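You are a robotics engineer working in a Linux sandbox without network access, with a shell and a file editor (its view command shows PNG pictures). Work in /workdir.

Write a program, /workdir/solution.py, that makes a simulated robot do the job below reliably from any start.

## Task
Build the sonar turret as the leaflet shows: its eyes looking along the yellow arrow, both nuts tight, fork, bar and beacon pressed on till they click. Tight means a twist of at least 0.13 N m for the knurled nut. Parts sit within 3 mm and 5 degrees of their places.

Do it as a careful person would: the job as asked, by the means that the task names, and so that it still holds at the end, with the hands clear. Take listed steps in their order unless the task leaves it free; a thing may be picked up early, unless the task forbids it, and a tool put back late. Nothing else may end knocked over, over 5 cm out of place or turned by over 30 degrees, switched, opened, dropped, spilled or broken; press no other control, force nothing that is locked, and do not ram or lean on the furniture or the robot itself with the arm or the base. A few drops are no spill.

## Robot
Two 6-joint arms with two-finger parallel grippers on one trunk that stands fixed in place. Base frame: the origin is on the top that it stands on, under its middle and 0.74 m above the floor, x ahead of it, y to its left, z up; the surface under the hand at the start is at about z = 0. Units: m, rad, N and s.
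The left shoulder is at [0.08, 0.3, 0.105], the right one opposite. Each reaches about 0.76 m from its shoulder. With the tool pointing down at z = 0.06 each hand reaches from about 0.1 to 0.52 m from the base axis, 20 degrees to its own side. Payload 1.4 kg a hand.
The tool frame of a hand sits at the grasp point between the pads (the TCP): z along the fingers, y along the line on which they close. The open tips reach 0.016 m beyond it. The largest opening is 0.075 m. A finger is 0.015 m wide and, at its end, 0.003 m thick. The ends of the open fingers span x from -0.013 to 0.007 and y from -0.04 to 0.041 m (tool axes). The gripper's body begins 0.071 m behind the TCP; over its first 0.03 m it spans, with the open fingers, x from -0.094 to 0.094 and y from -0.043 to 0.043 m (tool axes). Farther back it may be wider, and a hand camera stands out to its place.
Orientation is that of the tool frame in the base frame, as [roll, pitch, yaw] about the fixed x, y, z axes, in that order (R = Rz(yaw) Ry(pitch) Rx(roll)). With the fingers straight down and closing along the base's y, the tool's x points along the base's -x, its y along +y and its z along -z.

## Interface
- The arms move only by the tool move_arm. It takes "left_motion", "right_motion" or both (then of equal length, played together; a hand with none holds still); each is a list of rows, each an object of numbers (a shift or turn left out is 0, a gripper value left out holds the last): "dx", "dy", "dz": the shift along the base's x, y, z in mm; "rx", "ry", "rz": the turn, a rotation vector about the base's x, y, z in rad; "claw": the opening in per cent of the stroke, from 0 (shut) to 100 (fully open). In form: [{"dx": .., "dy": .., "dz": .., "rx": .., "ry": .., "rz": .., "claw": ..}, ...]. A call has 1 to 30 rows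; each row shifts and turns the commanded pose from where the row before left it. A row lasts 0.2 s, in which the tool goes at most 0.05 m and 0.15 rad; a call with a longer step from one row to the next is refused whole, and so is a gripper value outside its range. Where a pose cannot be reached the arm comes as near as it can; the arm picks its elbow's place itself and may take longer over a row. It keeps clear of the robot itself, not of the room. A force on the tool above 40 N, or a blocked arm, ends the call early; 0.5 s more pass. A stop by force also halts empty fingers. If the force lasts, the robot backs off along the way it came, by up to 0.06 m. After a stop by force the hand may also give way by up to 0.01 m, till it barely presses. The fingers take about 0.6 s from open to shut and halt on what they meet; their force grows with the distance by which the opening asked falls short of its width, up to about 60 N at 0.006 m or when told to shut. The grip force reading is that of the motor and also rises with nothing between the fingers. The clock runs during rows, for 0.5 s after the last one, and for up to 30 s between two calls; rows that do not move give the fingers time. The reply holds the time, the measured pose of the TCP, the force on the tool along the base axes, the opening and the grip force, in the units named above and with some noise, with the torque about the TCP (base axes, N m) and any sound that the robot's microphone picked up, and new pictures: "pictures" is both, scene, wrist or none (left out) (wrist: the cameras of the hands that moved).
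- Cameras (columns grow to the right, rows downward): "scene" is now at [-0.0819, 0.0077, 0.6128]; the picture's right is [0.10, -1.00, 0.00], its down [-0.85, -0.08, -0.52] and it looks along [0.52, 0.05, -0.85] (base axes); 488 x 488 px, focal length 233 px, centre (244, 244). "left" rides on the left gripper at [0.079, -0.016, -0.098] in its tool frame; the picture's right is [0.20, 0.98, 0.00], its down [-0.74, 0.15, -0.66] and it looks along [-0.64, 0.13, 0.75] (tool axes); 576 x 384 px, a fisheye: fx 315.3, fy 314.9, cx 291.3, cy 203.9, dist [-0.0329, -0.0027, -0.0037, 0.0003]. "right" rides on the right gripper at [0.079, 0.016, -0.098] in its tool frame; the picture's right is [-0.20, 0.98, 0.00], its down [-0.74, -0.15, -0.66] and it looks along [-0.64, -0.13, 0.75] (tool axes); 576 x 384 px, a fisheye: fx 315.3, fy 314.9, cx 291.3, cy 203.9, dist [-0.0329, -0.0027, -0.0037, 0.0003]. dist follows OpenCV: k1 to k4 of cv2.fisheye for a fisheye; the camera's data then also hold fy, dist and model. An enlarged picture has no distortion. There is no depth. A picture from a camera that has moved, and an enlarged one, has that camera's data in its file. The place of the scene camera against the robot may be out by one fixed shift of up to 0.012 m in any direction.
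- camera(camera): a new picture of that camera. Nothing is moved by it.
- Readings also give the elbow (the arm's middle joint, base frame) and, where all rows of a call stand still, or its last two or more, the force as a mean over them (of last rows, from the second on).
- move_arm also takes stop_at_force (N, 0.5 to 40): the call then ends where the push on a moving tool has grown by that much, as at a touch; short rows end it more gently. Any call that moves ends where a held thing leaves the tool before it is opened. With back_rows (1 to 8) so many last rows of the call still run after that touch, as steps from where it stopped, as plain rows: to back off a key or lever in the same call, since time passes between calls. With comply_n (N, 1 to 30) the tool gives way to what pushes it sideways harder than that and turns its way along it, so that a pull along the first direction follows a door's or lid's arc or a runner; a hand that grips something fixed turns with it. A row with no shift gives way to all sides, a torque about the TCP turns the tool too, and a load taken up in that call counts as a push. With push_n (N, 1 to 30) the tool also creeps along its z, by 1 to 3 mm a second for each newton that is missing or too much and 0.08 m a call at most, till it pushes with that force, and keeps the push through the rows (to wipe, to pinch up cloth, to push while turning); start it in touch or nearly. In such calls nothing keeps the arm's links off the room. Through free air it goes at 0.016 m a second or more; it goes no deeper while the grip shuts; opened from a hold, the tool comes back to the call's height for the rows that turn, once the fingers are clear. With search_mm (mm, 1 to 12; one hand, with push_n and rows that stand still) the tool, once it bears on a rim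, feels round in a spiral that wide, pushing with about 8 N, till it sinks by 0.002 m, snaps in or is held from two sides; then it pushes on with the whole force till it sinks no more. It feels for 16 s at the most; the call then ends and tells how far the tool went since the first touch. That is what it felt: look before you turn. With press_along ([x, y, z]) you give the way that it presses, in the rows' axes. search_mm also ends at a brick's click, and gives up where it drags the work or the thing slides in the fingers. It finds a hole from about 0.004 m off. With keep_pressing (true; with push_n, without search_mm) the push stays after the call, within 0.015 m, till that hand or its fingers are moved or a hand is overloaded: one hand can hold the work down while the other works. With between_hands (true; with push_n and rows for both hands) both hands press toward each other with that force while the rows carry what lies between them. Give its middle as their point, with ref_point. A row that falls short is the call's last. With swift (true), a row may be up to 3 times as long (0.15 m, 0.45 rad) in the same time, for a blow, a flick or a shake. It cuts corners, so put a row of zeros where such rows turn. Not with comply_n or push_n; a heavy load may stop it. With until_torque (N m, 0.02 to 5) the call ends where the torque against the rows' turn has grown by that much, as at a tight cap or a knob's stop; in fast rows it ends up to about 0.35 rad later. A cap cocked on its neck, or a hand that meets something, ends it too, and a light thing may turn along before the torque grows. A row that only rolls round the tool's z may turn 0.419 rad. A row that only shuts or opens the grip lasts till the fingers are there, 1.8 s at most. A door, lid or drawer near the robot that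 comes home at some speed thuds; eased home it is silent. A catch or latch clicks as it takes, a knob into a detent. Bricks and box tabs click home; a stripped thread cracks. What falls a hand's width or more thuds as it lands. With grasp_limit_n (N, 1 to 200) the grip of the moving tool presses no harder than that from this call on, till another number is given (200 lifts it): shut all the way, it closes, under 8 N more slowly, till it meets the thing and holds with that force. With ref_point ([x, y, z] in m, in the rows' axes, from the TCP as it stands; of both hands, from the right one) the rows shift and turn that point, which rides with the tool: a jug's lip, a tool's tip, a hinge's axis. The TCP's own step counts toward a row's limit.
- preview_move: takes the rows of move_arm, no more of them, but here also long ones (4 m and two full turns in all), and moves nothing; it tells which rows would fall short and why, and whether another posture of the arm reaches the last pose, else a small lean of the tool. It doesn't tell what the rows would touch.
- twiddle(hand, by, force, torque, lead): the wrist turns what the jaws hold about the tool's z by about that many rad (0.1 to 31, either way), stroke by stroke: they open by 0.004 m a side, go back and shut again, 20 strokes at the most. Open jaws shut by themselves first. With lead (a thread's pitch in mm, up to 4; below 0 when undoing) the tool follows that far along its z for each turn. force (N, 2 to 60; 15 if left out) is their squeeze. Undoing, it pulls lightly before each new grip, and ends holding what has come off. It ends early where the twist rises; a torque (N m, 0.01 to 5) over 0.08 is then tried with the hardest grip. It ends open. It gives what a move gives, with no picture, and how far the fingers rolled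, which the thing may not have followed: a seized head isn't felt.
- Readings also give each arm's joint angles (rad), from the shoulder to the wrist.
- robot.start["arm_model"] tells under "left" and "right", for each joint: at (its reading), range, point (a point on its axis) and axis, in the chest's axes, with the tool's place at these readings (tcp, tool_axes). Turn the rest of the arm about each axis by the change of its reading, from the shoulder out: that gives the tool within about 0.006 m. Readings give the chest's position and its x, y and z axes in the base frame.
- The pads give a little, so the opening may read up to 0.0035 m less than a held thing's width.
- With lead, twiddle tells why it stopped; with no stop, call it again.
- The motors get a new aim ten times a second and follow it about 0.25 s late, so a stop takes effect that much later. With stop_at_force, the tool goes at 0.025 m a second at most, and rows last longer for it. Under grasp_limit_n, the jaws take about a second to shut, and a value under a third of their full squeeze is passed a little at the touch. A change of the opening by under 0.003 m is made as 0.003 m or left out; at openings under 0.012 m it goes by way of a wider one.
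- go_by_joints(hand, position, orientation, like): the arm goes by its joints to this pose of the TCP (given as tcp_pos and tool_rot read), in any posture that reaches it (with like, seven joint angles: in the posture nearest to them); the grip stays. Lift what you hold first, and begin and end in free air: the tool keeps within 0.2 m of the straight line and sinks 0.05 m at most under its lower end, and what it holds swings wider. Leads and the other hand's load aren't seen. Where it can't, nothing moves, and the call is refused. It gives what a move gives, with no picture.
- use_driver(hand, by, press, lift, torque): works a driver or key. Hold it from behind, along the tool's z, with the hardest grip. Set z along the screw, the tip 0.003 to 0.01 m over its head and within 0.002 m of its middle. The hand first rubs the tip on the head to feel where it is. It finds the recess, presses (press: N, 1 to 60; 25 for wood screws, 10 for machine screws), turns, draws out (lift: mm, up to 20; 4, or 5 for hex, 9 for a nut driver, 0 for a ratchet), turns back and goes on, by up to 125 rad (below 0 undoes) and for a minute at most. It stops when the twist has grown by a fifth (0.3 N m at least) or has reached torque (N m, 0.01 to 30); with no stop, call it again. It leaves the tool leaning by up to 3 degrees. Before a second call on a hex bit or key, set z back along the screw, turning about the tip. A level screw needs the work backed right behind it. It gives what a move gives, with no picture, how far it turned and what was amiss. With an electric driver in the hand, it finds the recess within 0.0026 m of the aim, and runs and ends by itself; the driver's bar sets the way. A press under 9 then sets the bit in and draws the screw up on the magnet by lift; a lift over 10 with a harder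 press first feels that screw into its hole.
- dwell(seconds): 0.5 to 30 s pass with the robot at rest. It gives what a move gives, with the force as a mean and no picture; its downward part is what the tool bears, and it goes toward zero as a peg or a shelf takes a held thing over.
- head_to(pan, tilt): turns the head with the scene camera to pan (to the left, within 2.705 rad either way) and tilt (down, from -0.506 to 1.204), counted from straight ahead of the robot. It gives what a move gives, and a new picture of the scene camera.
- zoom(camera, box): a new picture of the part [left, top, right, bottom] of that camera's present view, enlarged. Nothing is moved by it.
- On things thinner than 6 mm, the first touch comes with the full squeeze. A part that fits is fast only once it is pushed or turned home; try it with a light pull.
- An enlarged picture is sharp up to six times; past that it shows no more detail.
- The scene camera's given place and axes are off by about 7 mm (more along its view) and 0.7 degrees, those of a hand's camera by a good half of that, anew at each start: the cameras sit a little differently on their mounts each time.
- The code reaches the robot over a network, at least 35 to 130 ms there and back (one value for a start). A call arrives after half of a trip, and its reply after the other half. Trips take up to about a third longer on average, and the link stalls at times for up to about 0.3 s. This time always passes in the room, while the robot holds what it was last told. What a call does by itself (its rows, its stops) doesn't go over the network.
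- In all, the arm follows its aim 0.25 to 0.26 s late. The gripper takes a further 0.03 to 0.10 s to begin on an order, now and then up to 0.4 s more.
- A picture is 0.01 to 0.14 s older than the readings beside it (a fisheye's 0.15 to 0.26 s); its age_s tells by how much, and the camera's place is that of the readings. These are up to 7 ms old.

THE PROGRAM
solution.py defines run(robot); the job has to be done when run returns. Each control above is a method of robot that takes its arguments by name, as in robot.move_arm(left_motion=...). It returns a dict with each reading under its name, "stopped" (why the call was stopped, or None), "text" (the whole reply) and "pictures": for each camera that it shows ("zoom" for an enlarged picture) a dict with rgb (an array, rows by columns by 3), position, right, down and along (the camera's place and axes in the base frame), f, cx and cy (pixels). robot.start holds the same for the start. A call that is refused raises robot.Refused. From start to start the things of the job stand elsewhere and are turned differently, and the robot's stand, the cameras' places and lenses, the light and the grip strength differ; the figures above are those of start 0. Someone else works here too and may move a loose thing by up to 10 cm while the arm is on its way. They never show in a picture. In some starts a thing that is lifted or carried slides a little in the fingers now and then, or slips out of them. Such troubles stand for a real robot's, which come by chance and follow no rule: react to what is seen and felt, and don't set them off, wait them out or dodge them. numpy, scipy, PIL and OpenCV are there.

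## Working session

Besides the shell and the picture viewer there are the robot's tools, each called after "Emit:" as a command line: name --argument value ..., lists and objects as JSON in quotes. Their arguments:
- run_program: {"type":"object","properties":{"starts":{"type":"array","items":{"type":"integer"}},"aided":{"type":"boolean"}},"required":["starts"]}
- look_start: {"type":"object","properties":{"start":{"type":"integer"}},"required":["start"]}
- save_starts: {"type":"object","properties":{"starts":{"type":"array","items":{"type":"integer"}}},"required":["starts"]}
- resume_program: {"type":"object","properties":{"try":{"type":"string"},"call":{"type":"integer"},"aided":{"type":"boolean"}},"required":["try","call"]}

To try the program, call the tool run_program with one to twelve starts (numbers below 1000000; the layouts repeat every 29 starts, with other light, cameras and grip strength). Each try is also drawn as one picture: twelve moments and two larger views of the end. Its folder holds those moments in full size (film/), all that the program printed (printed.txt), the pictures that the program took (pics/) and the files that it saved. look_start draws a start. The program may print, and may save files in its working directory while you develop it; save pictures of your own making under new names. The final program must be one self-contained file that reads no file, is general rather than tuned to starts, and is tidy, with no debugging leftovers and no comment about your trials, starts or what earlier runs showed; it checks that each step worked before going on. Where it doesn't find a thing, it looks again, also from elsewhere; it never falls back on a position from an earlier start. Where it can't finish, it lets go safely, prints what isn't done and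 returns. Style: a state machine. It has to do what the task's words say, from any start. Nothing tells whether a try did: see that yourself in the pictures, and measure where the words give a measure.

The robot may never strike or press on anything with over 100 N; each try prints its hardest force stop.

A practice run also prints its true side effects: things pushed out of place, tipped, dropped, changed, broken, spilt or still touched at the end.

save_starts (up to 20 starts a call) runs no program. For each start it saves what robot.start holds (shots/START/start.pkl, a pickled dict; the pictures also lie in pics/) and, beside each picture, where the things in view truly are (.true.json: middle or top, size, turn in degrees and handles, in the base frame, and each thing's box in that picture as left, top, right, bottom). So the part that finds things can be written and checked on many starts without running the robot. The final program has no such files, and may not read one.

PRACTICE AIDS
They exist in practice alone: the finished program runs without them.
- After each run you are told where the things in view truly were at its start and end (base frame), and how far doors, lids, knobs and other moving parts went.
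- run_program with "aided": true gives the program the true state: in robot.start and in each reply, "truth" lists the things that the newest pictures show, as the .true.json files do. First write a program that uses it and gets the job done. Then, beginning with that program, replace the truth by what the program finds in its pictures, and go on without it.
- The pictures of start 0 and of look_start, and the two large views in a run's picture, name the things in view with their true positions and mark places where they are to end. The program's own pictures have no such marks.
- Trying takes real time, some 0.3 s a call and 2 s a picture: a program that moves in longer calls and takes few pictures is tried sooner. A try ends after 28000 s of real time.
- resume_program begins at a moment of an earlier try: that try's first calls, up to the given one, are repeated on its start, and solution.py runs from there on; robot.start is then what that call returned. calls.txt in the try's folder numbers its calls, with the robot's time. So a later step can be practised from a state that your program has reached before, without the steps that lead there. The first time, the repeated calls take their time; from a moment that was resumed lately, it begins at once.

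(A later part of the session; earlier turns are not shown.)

```bash
cd /workdir; ls; wc -l dev/*.py
```

```text
dev
fm.sh
pics
runs
shots
solution.py
start0
tab.py
    15 dev/cal1.py
    34 dev/cal2.py
    16 dev/dbg.py
    50 dev/fing.py
    51 dev/harness.py
    20 dev/k0.py
    94 dev/lib0.py
    93 dev/meas.py
    14 dev/mont.py
    20 dev/ortho.py
    94 dev/p1_geom.py
   125 dev/p2_shape.py
    92 dev/p3_parts.py
   202 dev/p4_vision.py
    55 dev/p5_kin.py
   224 dev/p6_find.py
    89 dev/p7_belief.py
   199 dev/p8_robot.py
   262 dev/p9_plan.py
   175 dev/pa_bench.py
     9 dev/plot.py
    13 dev/stitch.py
    17 dev/t1.py
    25 dev/tdet.py
    50 dev/x_survey.py
    42 dev/xs.py
  2080 total
foot {'h': 10.19, 'b': 1.62, 'px': -10.08, 'ax': -0.01, 'aw': 11.23, 'ay0': 23.96, 'ay1': 39.03, 'sx': 60.24, 'sy': 0.18, 's0': 1.31, 's1': 8.85, 'ox': 23.67, 'oy': 13.6, 'ix': 20.83, 'iy': 10.72, 'ph': 32.12, 'pd': 40.16, 'pr': 5.99, 'pz': 41.0, 'sr': 2.5, 'c': 1.0, 'top': 56.24, 'cw': 0.98} [0.77, 0.85, 0.79, 0.79]
servo {'h': 36.67, 'b': 1.38, 'lx': 15.01, 'l0': 6.76, 'l1': 18.76, 'hx': 23.98, 'hy': 4.99, 'hr': 2.04, 'fx': 27.0, 'fy': 9.45, 'f0': 26.32, 'f1': 28.71, 'sx': 9.98, 'br': 6.9, 'bh': 38.98, 'sr': 2.96, 'c': 0.88, 'top': 46.14} [0.9, 0.84, 0.89, 0.87]
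plate {'oy': 17.81, 'ix': 20.89, 'iy': 10.74, 'h': 4.1, 'hx': 40.14, 'hr': 3.17} [0.95, 0.65, 0.41, 0.66]
nut {'h': 7.88, 'r2': 9.47, 'hr': 2.84} [0.67, 0.64, 0.66, 0.63]
bar {'y': 8.06, 'h': 8.0, 'b': 0.64, 'hx': 26.31, 'hr': 2.34, 'bx': 7.52, 'by': 7.49, 'top': 16.12, 's': 4.24, 's2': 3.27} [0.91, 0.88, 0.61]
beacon {'pr': 3.03, 'c': 0.69, 'z0': 5.59, 'z1': 11.62, 'r0': 8.49, 'r1': 8.25, 'z2': 23.85, 'r2': 6.53, 'z3': 28.26, 'r3': 2.85, 'z4': 30.42, 'top': 30.85} [0.9, 0.91, 0.9]
fork {'hr': 7.01, 'hc': 0.36, 'z0': 9.68, 'z1': 13.79, 'br': 3.18, 'by': 7.84, 'b': 0.93, 'x0': 20.47, 'x1': 23.67, 'x2': 28.94, 'uy': 5.89, 'z2': 41.8, 'px': 26.17, 'pr': 1.96, 'c': 0.91, 'top': 47.34, 'sl': 1.03} [0.86, 0.37, 0.55, 0.77, 0.82, 0.76]
sensor {'t': 0.73, 'h': 27.09, 'kx': 10.96, 'ky': 2.56, 'k0': 8.36, 'k1': 17.14, 'qx': 4.99, 'qy': 2.68, 'q0': 21.29, 'q1': 24.33, 'cx': 11.42, 'cz': 13.02, 'cr': 7.96, 'cl': 12.67, 'mr': 6.59} [0.87, 0.91, 0.62, 0.67, 0.91, 0.9, 0.87, 0.7, 0.79]
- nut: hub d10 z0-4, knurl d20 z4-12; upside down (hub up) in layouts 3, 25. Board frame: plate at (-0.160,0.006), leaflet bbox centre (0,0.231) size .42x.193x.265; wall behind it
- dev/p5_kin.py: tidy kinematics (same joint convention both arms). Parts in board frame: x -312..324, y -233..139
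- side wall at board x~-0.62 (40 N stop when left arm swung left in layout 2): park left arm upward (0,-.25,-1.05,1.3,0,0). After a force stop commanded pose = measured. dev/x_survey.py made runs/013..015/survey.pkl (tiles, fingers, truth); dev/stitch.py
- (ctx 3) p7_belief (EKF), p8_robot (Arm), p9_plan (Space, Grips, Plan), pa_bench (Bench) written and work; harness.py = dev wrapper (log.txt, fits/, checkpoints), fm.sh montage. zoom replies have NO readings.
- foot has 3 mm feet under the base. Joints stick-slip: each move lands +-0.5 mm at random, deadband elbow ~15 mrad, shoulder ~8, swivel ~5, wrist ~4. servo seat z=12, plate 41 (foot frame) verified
```

```bash
cd /workdir/dev; cat p1_geom.py p2_shape.py p3_parts.py
```

```text
import collections
import copy
import functools
import itertools

import cv2
import numpy as np
from scipy.linalg import block_diag
from scipy.spatial import ConvexHull
from scipy.spatial.transform import Rotation

MM = 0.001
DEG = np.pi / 180
X, Y, Z = np.eye(3)


# ---------------------------------------------------------------- rigid motions

def rot(vector):
    return cv2.Rodrigues(np.asarray(vector, float))[0]


def rotvec(R):
    return Rotation.from_matrix(R[:3, :3]).as_rotvec()


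def pose(R=None, p=(0, 0, 0)):
    T = np.eye(4)
    if R is not None:
        T[:3, :3] = R
    T[:3, 3] = p
    return T


def shift(p):
    return pose(None, p)


def turn(vector, about=(0, 0, 0)):
    R = rot(vector)
    return pose(R, about - R @ np.asarray(about, float))


def inv(T):
    return pose(T[:3, :3].T, -T[:3, :3].T @ T[:3, 3])


def apply(T, points):
    """Points as placed by a pose, or by each of a stack of poses."""
    return np.asarray(points) @ np.swapaxes(T[..., :3, :3], -1, -2) + (T[:, None] if T.ndim > 2 else T)[..., :3, 3]


def shifted(T, step):
    T = T.copy()
    T[..., :3, 3] += step
    return T


def norm(v):
    return np.linalg.norm(v, axis=-1)


def unit(v):
    return np.asarray(v, float) / np.maximum(norm(v), 1e-12)[..., None]


def angle_between(a, b):
    return np.arccos(np.clip(unit(a) @ unit(b), -1, 1))


def swing(a, b):
    """The shortest turn that takes direction a to direction b, as a rotation vector."""
    axis = np.cross(a, b)
    if norm(axis) < 1e-9:
        axis = np.cross(a, X if abs(a[0]) < 0.9 else Y)
    return unit(axis) * angle_between(a, b)


def difference(A, B):
    """Shift and rotation vector that take pose B to pose A."""
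    return np.r_[A[:3, 3] - B[:3, 3], rotvec(A[:3, :3] @ B[:3, :3].T)]


def nudge(T, step):
    return pose(rot(step[3:]) @ T[:3, :3], T[:3, 3] + step[:3])


def grid(*axes):
    return np.array(list(itertools.product(*axes)), float)


def spreads(shifts, turns):
    """A covariance of poses from its spreads in mm and degrees."""
    return np.diag(np.square(np.r_[np.ones(3) * shifts * MM, np.ones(3) * turns * DEG]))
from p1_geom import *


# ---------------------------------------------------------------- shapes made of convex solids

class Solid:
    """A convex piece of one colour; edges are its creases as (from, to, normal, normal)."""

    def __init__(self, vertices, colour, edges=()):
        self.vertices = np.asarray(vertices, float) * MM
        planes = ConvexHull(self.vertices).equations
        self.planes = planes[np.unique(np.round(planes, 5), axis=0, return_index=True)[1]]
        self.colour = colour
        self.edges = np.array(edges, float).reshape(-1, 4, 3) * [[MM], [MM], [1], [1]]
        self.centre = (self.vertices.min(0) + self.vertices.max(0)) / 2
        self.radius = norm(self.vertices - self.centre).max()


def box(xs, ys, zs, colour, bevel=0.0, marks=()):
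    low, high = np.sort(np.array([xs, ys, zs], float)).T
    middle, half = (low + high) / 2, (high - low) / 2
    signs = grid((-1, 1), (-1, 1), (-1, 1))
    rounding = unit(grid((0, 1), (0, 1), (0, 1))[1:]) if bevel else np.zeros((1, 3))
    vertices = [middle + s * (half - bevel + bevel * d) for s in signs for d in rounding]
    edges = []
    for a in range(3):
        for s in signs[signs[:, a] < 0]:
            inset = half - 0.29 * bevel
            inset[a] = half[a] - bevel
            normals = np.delete(np.diag(s), a, 0)
            edges.append((middle + s * inset, middle + (s + 2 * np.eye(3)[a]) * inset, *normals))
    return Solid(vertices, colour, edges + list(marks))


def circle(axis, sides):
    a = np.arange(sides) * 2 * np.pi / sides
    return np.c_[np.cos(a), np.sin(a), 0 * a] @ rot(swing(Z, axis)).T


def lathe(origin, profile, colour, axis=Z, sides=24, marks=()):
    """A round solid from (radius, height) pairs; its sharper rims are creases."""
    ring = circle(axis, sides)
    rims = [origin + r * ring + h * np.asarray(axis) for r, h in profile]
    outline = np.array([(0, profile[0][1])] + list(profile) + [(0, profile[-1][1])], float)
    slopes = unit(np.diff(outline, axis=0))
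    edges = []
    for rim, before, after in zip(rims, slopes, slopes[1:]):
        if before @ after < 0.75:
            for a, b, out in zip(rim, np.roll(rim, -1, 0), unit(ring + np.roll(ring, -1, 0))):
                edges.append((a, b, *(s[1] * out - s[0] * np.asarray(axis) for s in (before, after))))
    return Solid(np.vstack(rims), colour, edges + list(marks))


def outline_mark(points, normal):
    points = np.asarray(points, float)
    return [(a, b, normal, normal) for a, b in zip(points, np.roll(points, -1, 0))]


def round_mark(centre, radius, normal):
    return outline_mark(centre + radius * circle(normal, 20), normal)


def square_mark(xs, ys, z, normal=Z):
    return outline_mark([(xs[0], ys[0], z), (xs[1], ys[0], z), (xs[1], ys[1], z), (xs[0], ys[1], z)], normal)


def frame(outer, inner, zs, colour, x=0.0, marks=()):
    """Four walls round a rectangular opening, from the half sizes outside and inside."""
    (ox, oy), (ix, iy) = outer, inner
    ends = [box((x + s * ix, x + s * ox), (-oy, oy), zs, colour) for s in (-1, 1)]
    return ends + [box((x - ix, x + ix), (-oy, -iy), zs, colour, marks=marks),
                   box((x - ix, x + ix), (iy, oy), zs, colour)]


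def skin(solid, spacing):
    """Points all over a solid's surface, about the spacing apart."""
    points = [solid.vertices]
    for corners in solid.vertices[ConvexHull(solid.vertices).simplices]:
        n = int(2 * norm(corners - np.roll(corners, 1, 0)).max() / spacing) + 1
        a, b = np.tril_indices(n + 1)
        points.append(np.c_[n - a, a - b, b] @ corners / n)
    points = np.vstack(points)
    outermost = np.argsort(-norm(points - solid.centre))
    return points[outermost[np.unique(np.floor(points[outermost] / spacing), axis=0, return_index=True)[1]]]


class Shape:
    """Below the floor, its solids are too rough to be matched with pictures."""

    def __init__(self, solids, floor=-np.inf):
        self.solids, self.floor = solids, floor
        self.vertices = np.vstack([s.vertices for s in solids])
        self.low, self.high = self.vertices.min(0), self.vertices.max(0)
        self.centre = (self.low + self.high) / 2
        self.radius = norm(self.vertices - self.centre).max()

    def skin(self):
        return np.vstack([skin(solid, 3 * MM) for solid in self.solids])


def cast(bodies, rays):
    """Distance, solid's number and surface normal where unit rays from the origin first meet
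    the bodies, which are (shape, pose) pairs."""
    depth = np.full(len(rays), np.inf)
    which = np.full(len(rays), -1)
    normals = np.zeros((len(rays), 3))
    number = -1
    for shape, T in bodies:
        eye, local = inv(T)[:3, 3], rays @ T[:3, :3]
        for solid in shape.solids:
            number += 1
            towards = solid.centre - eye
            near = np.flatnonzero(towards @ towards - np.maximum(local @ towards, 0) ** 2 < solid.radius ** 2)
            if not len(near):
                continue
            rate = local[near] @ solid.planes[:, :3].T
            rate[rate == 0] = 1e-12
            t = -(solid.planes[:, :3] @ eye + solid.planes[:, 3]) / rate
            entries = np.where(rate < 0, t, -np.inf)
            face, entry = entries.argmax(1), entries.max(1)
            hit = (entry < np.where(rate > 0, t, np.inf).min(1)) & (entry > 0) & (entry < depth[near])
            depth[near[hit]], which[near[hit]] = entry[hit], number
            normals[near[hit]] = solid.planes[face[hit], :3] @ T[:3, :3].T
    return depth, which, normals
from p2_shape import *


# ---------------------------------------------------------------- the parts, in mm, each upright on z = 0

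ORIGIN = np.zeros(3)
SIDES = (-1, 1)
POCKET_X, STUD_SPAN, PIN_SPAN = -10, 40.1, 26.2


def at(x=0.0, y=0.0, z=0.0):
    return np.array([x, y, z], float)


def make_foot():
    arrow = outline_mark([(-11.2, -24, 10.15), (11.2, -24, 10.15), (0, -39, 10.15)], Z)
    rim = square_mark((POCKET_X - 21.7, POCKET_X + 21.7), (-11.7, 11.7), 32)
    solids = [box((-70, 70), (-42, 42), (0, 10.1), 'grey', 1.6, arrow),
              box((-60, 60), (-42.2, -41), (1.3, 8.8), 'yellow')]
    solids += [lathe(at(x, y), [(4, -3), (4, 0)], 'black', sides=8) for x, y in grid((-58, 58), (-30, 30))]
    solids += frame((23.6, 13.6), (20.7, 10.7), (10.1, 32), 'black', POCKET_X, rim)
    for s in SIDES:
        base = at(POCKET_X + s * STUD_SPAN)
        solids += [lathe(base, [(6, 10.1), (6, 41)], 'steel'),
                   lathe(base, [(2.5, 41), (2.5, 55.2), (1.5, 56.2)], 'steel', sides=12)]
    return Shape(solids)


def make_servo():
    label = outline_mark([(-15, -10.05, 6.7), (15, -10.05, 6.7), (15, -10.05, 18.7), (-15, -10.05, 18.7)], -Y)
    holes = [m for x, y in grid((-24, 24), (-5, 5)) for m in round_mark(at(x, y, 28.75), 2, Z)]
    return Shape([box((-20, 20), (-10, 10), (0, 36.6), 'blue', 1.3, label),
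                  box((-27, 27), (-9.5, 9.5), (26.3, 28.7), 'blue', 0.4, holes),
                  lathe(at(10), [(6.9, 36.6), (6.9, 38.9)], 'blue'),
                  lathe(at(10), [(3, 38.9), (3, 45.2), (2.1, 46.1)], 'brass', sides=16)])


def make_plate():
    holes = [m for s in SIDES for z, normal in ((4, Z), (0, -Z))
             for m in round_mark(at(s * STUD_SPAN, 0, z), 3.15, normal)]
    return Shape(frame((51, 17.8), (20.85, 10.75), (0, 4), 'steel', marks=holes))


def make_nut():
    return Shape([lathe(ORIGIN, [(9.75, 4), (9.75, 11.6), (9.4, 12)], 'brass',
                        marks=round_mark(at(z=12), 2.8, Z)),
                  lathe(ORIGIN, [(4.7, 0), (5, 0.3), (5, 4)], 'brass', sides=16,
                        marks=round_mark(ORIGIN, 2.8, -Z))])


def make_fork():
    solids = [lathe(ORIGIN, [(6.6, 0), (7, 0.4), (7, 9.8)], 'orange', marks=round_mark(ORIGIN, 3.2, -Z)),
              box((-29, 29), (-7.9, 7.9), (9.8, 13.8), 'orange', 0.9)]
    for s in SIDES:
        solids += [box((s * 23.6, s * 28.9), (-5.9, 5.9), (13.8, 41.8), 'orange', 0.4),
                   lathe(at(s * PIN_SPAN), [(2, 41.8), (2, 46.5), (1.1, 47.4)], 'orange', sides=12)]
        solids += [box((s * 20.5, s * 23.6), (t * 1.2, t * 5.9), (13.8, 41.8), 'orange') for t in SIDES]
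    return Shape(solids)


def make_sensor():
    eyes = [lathe(at(s * 11.45, 0, 13), [(8, 0.8), (8, 12.7)], 'steel', -Y,
                  marks=round_mark(at(s * 11.45, -12.7, 13), 6.6, -Y)) for s in SIDES]
    return Shape([box((-23, 23), (-0.8, 0.8), (0, 27), 'blue'),
                  box((-11, 11), (0.8, 3.3), (8.4, 17.2), 'black'),
                  box((-5, 5), (-3.5, -0.8), (21.3, 24.3), 'steel', 1.0)] + eyes)


def make_bar():
    holes = [m for s in SIDES for z, normal in ((8, Z), (0, -Z))
             for m in round_mark(at(s * PIN_SPAN, 0, z), 2.3, normal)]
    socket = square_mark((-4.25, 4.25), (-4.25, 4.25), 16) + square_mark((-3.25, 3.25), (-3.25, 3.25), 15.2)
    return Shape([box((-31, 31), (-8, 8), (0, 8), 'orange', 0.6, holes),
                  box((-7.5, 7.5), (-7.5, 7.5), (8, 16), 'orange', marks=socket)])


def make_beacon():
    return Shape([lathe(ORIGIN, [(2.3, 0), (3, 0.7), (3, 5.6)], 'steel', sides=16),
                  lathe(ORIGIN, [(9, 5.6), (9, 11.6)], 'black'),
                  lathe(ORIGIN, [(8.5, 11.6), (8.25, 23.85), (6.5, 28.3), (2.85, 30.4), (0.1, 30.85)], 'red')])


SHAPES = {'foot': make_foot(), 'servo': make_servo(), 'plate': make_plate(), 'nut': make_nut(),
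          'fork': make_fork(), 'sensor': make_sensor(), 'bar': make_bar(), 'beacon': make_beacon()}


# The parts board, with the leaflet toward its +y, and what is fixed on it.
BOARD_TOP = 11 * MM
BOARD = Shape([box((-250, 250), (-135, 135), (10, 11), 'green'), box((-250, 250), (-135, 135), (0, 10), 'wood')])
HOLDERS = Shape([box((107, 163), (-24, 4), (11, 21), 'black'), box((198, 222), (-22, 2), (11, 21), 'black'),
                 lathe(at(135, -80), [(14, 11), (14, 17)], 'wood'), lathe(at(135, -80), [(3, 17), (3, 25)], 'steel')])
RISERS = Shape([box((x - 5, x + 5), (-10, 20), (11, 23), 'wood') for x in (-188, -132)])
```

```bash
cd /workdir/dev; cat p4_vision.py p5_kin.py p7_belief.py
```

```text
from p2_shape import *


# ---------------------------------------------------------------- pictures and edge fitting

BOARD_TINT = np.array([-0.37, -0.2], np.float32)


class View:
    """An enlarged (pinhole) picture with the pose of its camera."""

    def __init__(self, picture, T=None, bias=0.0):
        self.rgb = picture['rgb']
        self.f = picture['f']
        self.centre = np.array([picture['cx'], picture['cy']]) - 0.5
        self.T = camera_pose(picture) if T is None else T
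        self.size = np.array(self.rgb.shape[1::-1])
        self.smooth = cv2.GaussianBlur(np.sqrt(self.rgb.astype(np.float32) + 4), (0, 0), 0.8)
        levels = np.log(self.smooth ** 2 + 4)
        tint = levels[..., ::2] - levels[..., 1:2]
        sample = tint[::4, ::4].reshape(-1, 2)
        board = (np.abs(sample - BOARD_TINT - (-0.05, 0)) < (0.22, 0.13)).all(1)
        self.bias = np.median(sample[board], 0) - BOARD_TINT if board.mean() > 0.03 else bias
        self.tint = tint - self.bias

    def mask(self, colour):
        """Where the picture has a colour, by its red and blue against its green."""
        red, blue = self.tint[..., 0], self.tint[..., 1]
        if colour == 'blue':
            return (blue > 0.25) & (red < -0.15)
        if colour == 'red':
            return (red > 0.65) & (blue > -0.55)
        if colour in ('orange', 'brass'):
            reddish = red > np.where(self.rgb[..., 0] > 240, 0.3, 0.43)
            return reddish & (blue < -0.5) if colour == 'orange' else ~reddish & (blue < -0.62)
        if colour == 'green':
            return (red < -0.25) & (np.abs(blue + 0.2) < 0.1)
        return (np.abs(red) < 0.13) & (np.abs(blue - 0.02) < 0.16)

    def around(self, point, radius):
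        """The part of the view that shows a ball in the room."""
        half = 1.3 * self.f * radius / apply(inv(self.T), point)[2]
        (left, top), (right, bottom) = np.clip(self.project(point) + [[-half], [half]], 0, self.size).astype(int)
        part = copy.copy(self)
        part.rgb, part.smooth, part.tint = (a[top:bottom, left:right] for a in (self.rgb, self.smooth, self.tint))
        part.centre, part.size = self.centre - (left, top), np.array([right - left, bottom - top])
        return part

    def project(self, points):
        """Of points in the room."""
        return self.pixels(apply(inv(self.T), points))

    def on_level(self, pixels, z):
        """Where the pixels' rays meet the height z."""
        rays = self.rays(pixels) @ self.T[:3, :3].T
        return self.T[:3, 3] + rays * (z - self.T[2, 3]) / np.minimum(rays[..., 2:], -1e-3)

    def pixels(self, points):
        """Of points in the camera's frame."""
        return self.centre + self.f * points[..., :2] / np.maximum(points[..., 2:], 1e-3)

    def rays(self, pixels):
        flat = (np.asarray(pixels, float) - self.centre) / self.f
        return unit(np.concatenate([flat, np.ones_like(flat[..., :1])], -1))

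    def shows(self, pixels, border=3):
        return ((pixels > border) & (pixels < self.size - 1 - border)).all(-1)


def camera_pose(picture):
    u, _, vt = np.linalg.svd(np.array([picture['right'], picture['down'], picture['along']]).T)
    return pose(u @ vt, picture['position'])


class Contour:
    """Samples of the edges that a shape at pose T (camera's frame) shows in a view."""

    def __init__(self, view, shape, T, others=(), count=350):
        eye = inv(T)[:3, 3]
        segments, owners, printed = [], [], []
        for k, solid in enumerate(shape.solids):
            flat = view.pixels(apply(T, solid.vertices)).astype(np.float32)
            hull = solid.vertices[cv2.convexHull(flat, returnPoints=False)[:, 0]]
            creases = solid.edges[(np.einsum('nij,nj->ni', solid.edges[:, 2:],
                                             unit(eye - solid.edges[:, 0])) > 0.1).all(1)]
            segments += [np.stack([hull, np.roll(hull, -1, 0)], 1), creases[:, :2]]
            owners.append(np.full(len(hull) + len(creases), k))
            printed += [np.zeros(len(hull), bool), (creases[:, 2] == creases[:, 3]).all(1)]
        segments, owners, printed = np.vstack(segments), np.concatenate(owners), np.concatenate(printed)
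        ends = view.pixels(apply(T, segments))
        lengths = np.minimum(norm(ends[:, 1] - ends[:, 0]), view.size.max()) + 1e-6
        marks = np.cumsum(lengths)
        stations = np.arange(0.5, marks[-1], max(2.0, marks[-1] / (2 * count)))
        i = np.searchsorted(marks, stations)
        part = ((marks[i] - stations) / lengths[i])[:, None]
        points = segments[i, 1] + part * (segments[i, 0] - segments[i, 1])
        across = unit(ends[i, 1] - ends[i, 0])[:, ::-1] * (1, -1)
        seen = apply(T, points)
        pixels, distance = view.pixels(seen), norm(seen)
        step = across * (0.12 * MM * view.f / distance)[:, None]
        bodies = [(shape, T)] + list(others)
        depth, which, normals = (a.reshape(2, len(i), *a.shape[1:]) for a in
                                 cast(bodies, view.rays(np.vstack([pixels - step, pixels + step]))))
        colours = np.array([s.colour for body, _ in bodies for s in body.solids] + [''])[which]
        in_front = (which != owners[i]) & (depth < distance - 0.6 * MM)
        in_front |= (which == owners[i]) & printed[i] & (depth < distance - 1.5 * MM)
        leap = np.abs(np.minimum(depth[0], 9) - np.minimum(depth[1], 9)) > 2 * MM
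        two_colours = colours[0] != colours[1]
        bend = (normals[0] * normals[1]).sum(1) < 0.9
        keep = view.shows(pixels) & ~in_front.any(0) & (printed[i] | leap | two_colours | bend)
        keep &= points[:, 2] > shape.floor
        self.points, self.pixels, self.across = points[keep], pixels[keep], across[keep]
        self.weights = np.where(two_colours | printed[i], 1.0, 0.35)[keep]


def edge_profiles(view, pixels, across, reach):
    """Strength of the colour change along each sample's normal, for offsets -reach..reach."""
    offsets = np.arange(-reach - 1, reach + 2, dtype=np.float32)
    along = across[:, ::-1] * (1, -1)
    total = 0
    for side in (-1.5, 0, 1.5):
        at = ((pixels + side * along)[:, None] + offsets[:, None] * across[:, None]).astype(np.float32)
        total = total + cv2.remap(view.smooth, at, None, cv2.INTER_LINEAR, borderMode=cv2.BORDER_REPLICATE)
    return norm(total[:, 2:] - total[:, :-2]) / 6


def match_edges(view, contour, reach):
    """For each sample the offset to the likeliest edge within reach, and a trust from 0 to 1."""
    strength = edge_profiles(view, contour.pixels, contour.across, reach + 1)
    left, middle, right = strength[:, :-2], strength[:, 1:-1], strength[:, 2:]
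    offsets = np.arange(-reach, reach + 1)
    merit = ((middle >= left) & (middle > right)) * np.sqrt(middle) * np.exp(-(offsets / reach) ** 2)
    rows, best = np.arange(len(merit)), merit.argmax(1)
    a, b, c = left[rows, best], middle[rows, best], right[rows, best]
    fine = np.clip(0.5 * (a - c) / np.minimum(a - 2 * b + c, -1e-6), -0.5, 0.5)
    return offsets[best] + fine, np.clip((b - 0.08) / 0.25, 0, 1) * (merit[rows, best] > 0)


def pixel_jacobian(view, seen, across, about):
    """How far samples move along their normals as the body shifts, and turns about a point."""
    slope = view.f / seen[:, 2:] * np.c_[across, -(across * seen[:, :2]).sum(1) / seen[:, 2]]
    return np.c_[slope, np.cross(seen - about, slope)]


Fit = collections.namedtuple('Fit', 'pose share noise rest')


def fit(shape, T, view, others, reaches, doubt, prior=None):
    """Moves a shape until its edges lie on those of the view, drawn toward prior (else T) as far as
    the covariance doubt allows. Gives the pose, the share of its edges that were found, the
    covariance of what the edges tell, and the further step that they alone would take."""
    prior = (T if prior is None else prior) @ shift(shape.centre)
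    firmness, back = np.linalg.inv(doubt), inv(view.T)
    others = [(s, back @ P) for s, P in others]
    for reach in reaches:
        contour = Contour(view, shape, back @ T, others)
        if len(contour.points) < 12:
            return Fit(T, 0.0, None, None)
        offsets, trust = match_edges(view, contour, reach)
        targets = contour.pixels + offsets[:, None] * contour.across
        for spread in np.array([1, 0.5, 0.3, 0.25]) * reach + 0.2:
            middle, seen = apply(T, shape.centre), apply(back @ T, contour.points)
            error = ((targets - view.pixels(seen)) * contour.across).sum(1)
            J = pixel_jacobian(view, seen, contour.across, apply(back, middle)) @ np.kron(np.eye(2), back[:3, :3])
            w = contour.weights * trust / (1 + (error / spread) ** 2) ** 2 / (4 * spread ** 2)
            H, pull = J.T @ (J * w[:, None]) + np.diag([25.0] * 3 + [0.1] * 3), J.T @ (w * error)
            step = np.linalg.solve(H + firmness, pull + firmness @ difference(prior, T @ shift(shape.centre)))
            T = shift(step[:3]) @ turn(step[3:], middle) @ T
    share = np.average(np.minimum(2 * trust, 1) * np.exp(-(error / 1.5) ** 2), weights=contour.weights)
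    return Fit(T, share, np.linalg.inv(H), np.linalg.solve(H, pull) - step)


def edge_maps(view, scale):
    """Blurred edge strength in a picture reduced by scale, for eight directions of the normal."""
    small = cv2.resize(view.smooth, None, fx=1 / scale, fy=1 / scale, interpolation=cv2.INTER_AREA)
    gx, gy = (cv2.Sobel(small, cv2.CV_32F, *order) / 8 for order in ((1, 0), (0, 1)))
    maps = []
    for a in np.arange(8) * np.pi / 8:
        c, s = np.float32(np.cos(a)), np.float32(np.sin(a))
        strength = np.maximum(norm(c * gx + s * gy) - norm(c * gy - s * gx), 0)
        maps.append(cv2.GaussianBlur(strength / (strength + 0.4), (0, 0), 0.8))
    return np.array(maps)


def slide(view, shape, poses, others=(), reach=60, scale=3):
    """Shifts each pose across the view to where its edges agree best; gives (merit, pose), best first."""
    n = int(reach / scale)
    maps = np.pad(edge_maps(view, scale), ((0, 0), (n + 1, n + 1), (n + 1, n + 1)))
    windows = np.lib.stride_tricks.sliding_window_view(maps, (2 * n + 1, 2 * n + 1), (1, 2))
    back, results = inv(view.T), []
    for T in poses:
        contour = Contour(view, shape, back @ T, [(s, back @ P) for s, P in others], count=200)
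        if len(contour.points) < 10:
            continue
        bins = np.round(np.arctan2(*contour.across.T[::-1]) * 8 / np.pi).astype(int) % 8
        u, v = np.round((contour.pixels.T + 0.5) / scale + 0.5).astype(int)
        merit = np.tensordot(contour.weights, windows[bins, v, u], 1) / contour.weights.sum()
        dv, du = np.unravel_index(merit.argmax(), merit.shape)
        middle = apply(back @ T, contour.points.mean(0))
        moved = view.rays(view.pixels(middle) + scale * np.array([du - n, dv - n])) * norm(middle)
        results.append((merit.max(), shift(view.T[:3, :3] @ (moved - middle)) @ T))
    return sorted(results, key=lambda result: -result[0])
from p1_geom import *


# ---------------------------------------------------------------- the arms' linkage
# Joints: swivel, shoulder, elbow, wrist pitch, wrist yaw, roll; at zero the upper arm
# stands upright and the rest points ahead. Postures and poses may come in stacks.

LINKS = np.array([(0, 0, 0), (0.02, 0, 0), (0, 0, 0.264), (0.245, 0, 0.06), (0.074, 0, 0), (0, 0, 0)])
AXES = np.array([Z, Y, Y, Y, Z, X])
TOOL = pose(np.array([Z, Y, -X]), (0.1664, 0, -0.044))
LOWEST = np.array([-2.58, -1.536, -1.536, -1.536, -1.536, -2.059])
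HIGHEST = np.array([2.58, 2.059, 1.483, 1.536, 1.536, 2.059])
BASES = {'left': np.array([0.06, 0.3, 0.105]), 'right': np.array([0.06, -0.3, 0.105])}


def joint_frames(base, q):
    """The frame after each joint, and last the tool's."""
    frames = [shift(base)]
    for link, axis, angle in zip(LINKS, AXES, np.moveaxis(q, -1, 0)[..., None, None]):
        spin = np.pad(np.cross(np.eye(3), axis), (0, 1))
        frames.append(frames[-1] @ (shift(link) + np.sin(angle) * spin + (1 - np.cos(angle)) * spin @ spin))
    return np.array(frames[1:] + [frames[-1] @ TOOL])


def forward(base, q):
    return joint_frames(base, q)[-1]


def inverse(base, T):
    """Joint angles for a tool pose; not-a-number where it is too far."""
    R = T[..., :3, :3]
    x, y, z = np.moveaxis(T[..., :3, 3] - base - R @ (TOOL[:3, 3] @ TOOL[:3, :3]), -1, 0)
    swivel = np.arctan2(y, x)
    cos, sin = np.cos(swivel)[..., None], np.sin(swivel)[..., None]
    ahead, aside = cos * R[..., 0, :] + sin * R[..., 1, :], cos * R[..., 1, :] - sin * R[..., 0, :]
    pitch, yaw = np.arctan2(-R[..., 2, 2], ahead[..., 2]), np.arcsin(np.clip(aside[..., 2], -1, 1))
    upper, fore, crook = LINKS[2, 2], norm(LINKS[3]), np.arctan2(LINKS[3, 2], LINKS[3, 0])
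    out, up = np.hypot(x, y) - LINKS[1, 0] - LINKS[4, 0] * np.cos(pitch), z + LINKS[4, 0] * np.sin(pitch)
    cosine = (out ** 2 + up ** 2 - upper ** 2 - fore ** 2) / (2 * upper * fore)
    bend = np.arccos(np.where(np.abs(cosine) < 1, cosine, np.nan))
    shoulder = np.arctan2(out, up) - np.arctan2(fore * np.sin(bend), upper + fore * cosine)
    elbow = bend + crook - np.pi / 2
    wrist = (pitch - shoulder - elbow + np.pi) % (2 * np.pi) - np.pi
    return np.stack([swivel, shoulder, elbow, wrist, yaw, np.arctan2(aside[..., 0], aside[..., 1])], -1)


def leeway(q):
    """How far the joints are from their nearest stop; below zero where the pose is out of reach."""
    return np.nan_to_num(np.minimum(q - LOWEST, HIGHEST - q).min(-1), nan=-1.0)


def jacobian(frames, point):
    """Shift of a point of the tool, and its turn, for each joint."""
    axes = np.einsum('nij,nj->ni', frames[:6, :3, :3], AXES)
    return np.c_[np.cross(axes, point - frames[:6, :3, 3]), axes].T
from p6_find import *


# ---------------------------------------------------------------- what is believed about all poses

class Belief:
    """A Kalman filter over the errors of all frames: the arms, the cameras and the parts."""

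    def __init__(self):
        self.frames, self.P = [], np.zeros((0, 0))

    def add(self, frame, covariance):
        self.frames.append(frame)
        self.P = block_diag(self.P, covariance)
        return slice(len(self.P) - len(covariance), len(self.P))

    def doubt(self, base, frame):
        """The covariance of a frame's pose against another's, in the room's axes."""
        H = frame.slope(frame.middle) - base.slope(frame.middle)
        return H @ self.P @ H.T

    def measure(self, base, frame, T, noise, rest=0.0):
        """Takes in that the frame stands at T, nudged by rest, if base is where it is believed."""
        relative = inv(base.pose) @ T @ shift(frame.pivot)
        applied = np.zeros(len(self.P))
        for _ in range(3):
            H = frame.slope(frame.middle) - base.slope(frame.middle)
            gain = np.linalg.solve(H @ self.P @ H.T + noise, H @ self.P).T
            error = difference(base.pose @ relative, frame.pose @ shift(frame.pivot)) + rest
            step = gain @ (error + H @ applied) - applied
            applied += step
            for each in self.frames:
                each.correct(step[each.slots])
        kept = np.eye(len(self.P)) - gain @ H
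        self.P = kept @ self.P @ kept.T + gain @ noise @ gain.T


class Frame:
    """An uncertain pose that rides on a parent frame. Its errors count in its own axes, about its pivot."""

    def __init__(self, belief, parent, local, covariance, pivot=ORIGIN):
        self.belief, self.parent, self.local, self.pivot = belief, parent, local, pivot
        self.slots = belief.add(self, covariance)

    @property
    def pose(self):
        return self.parent.pose @ self.local if self.parent else self.local

    @property
    def middle(self):
        return apply(self.pose, self.pivot)

    def own_slope(self, point):
        R = self.pose[:3, :3]
        return np.block([[R, np.cross(R.T, point - self.middle).T], [0 * R, R]])

    def slope(self, point):
        """How a point of the frame shifts, and the frame turns, with each of the belief's errors."""
        H = self.parent.slope(point) if self.parent else np.zeros((6, len(self.belief.P)))
        H[:, self.slots] += self.own_slope(point)
        return H

    def correct(self, step):
        self.local = self.local @ shift(step[:3]) @ turn(step[3:], self.pivot)

    def loosen(self, covariance):
        """Adds doubt, given in the room's axes."""
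        back = self.own_slope(self.middle).T
        self.belief.P[self.slots, self.slots] += back @ covariance @ back.T

    def attach(self, parent):
        """Lets it ride on another frame from where it is."""
        before, T = self.slope(self.middle), self.pose
        self.parent, self.local = parent, inv(parent.pose) @ T
        change = np.eye(len(self.belief.P))
        change[self.slots] += self.own_slope(self.middle).T @ (before - self.slope(self.middle))
        self.belief.P = change @ self.belief.P @ change.T

    def put(self, parent, T, covariance):
        """Forgets where it was."""
        self.parent, self.local = parent, inv(parent.pose) @ T
        self.belief.P[self.slots] = self.belief.P[:, self.slots] = 0
        self.loosen(covariance)


class Part(Frame):
    def __init__(self, belief, name):
        self.name, self.kind, self.shape = name, KINDS[name], SHAPES[name]
        super().__init__(belief, None, np.eye(4), spreads(0, 0), self.shape.centre)
```

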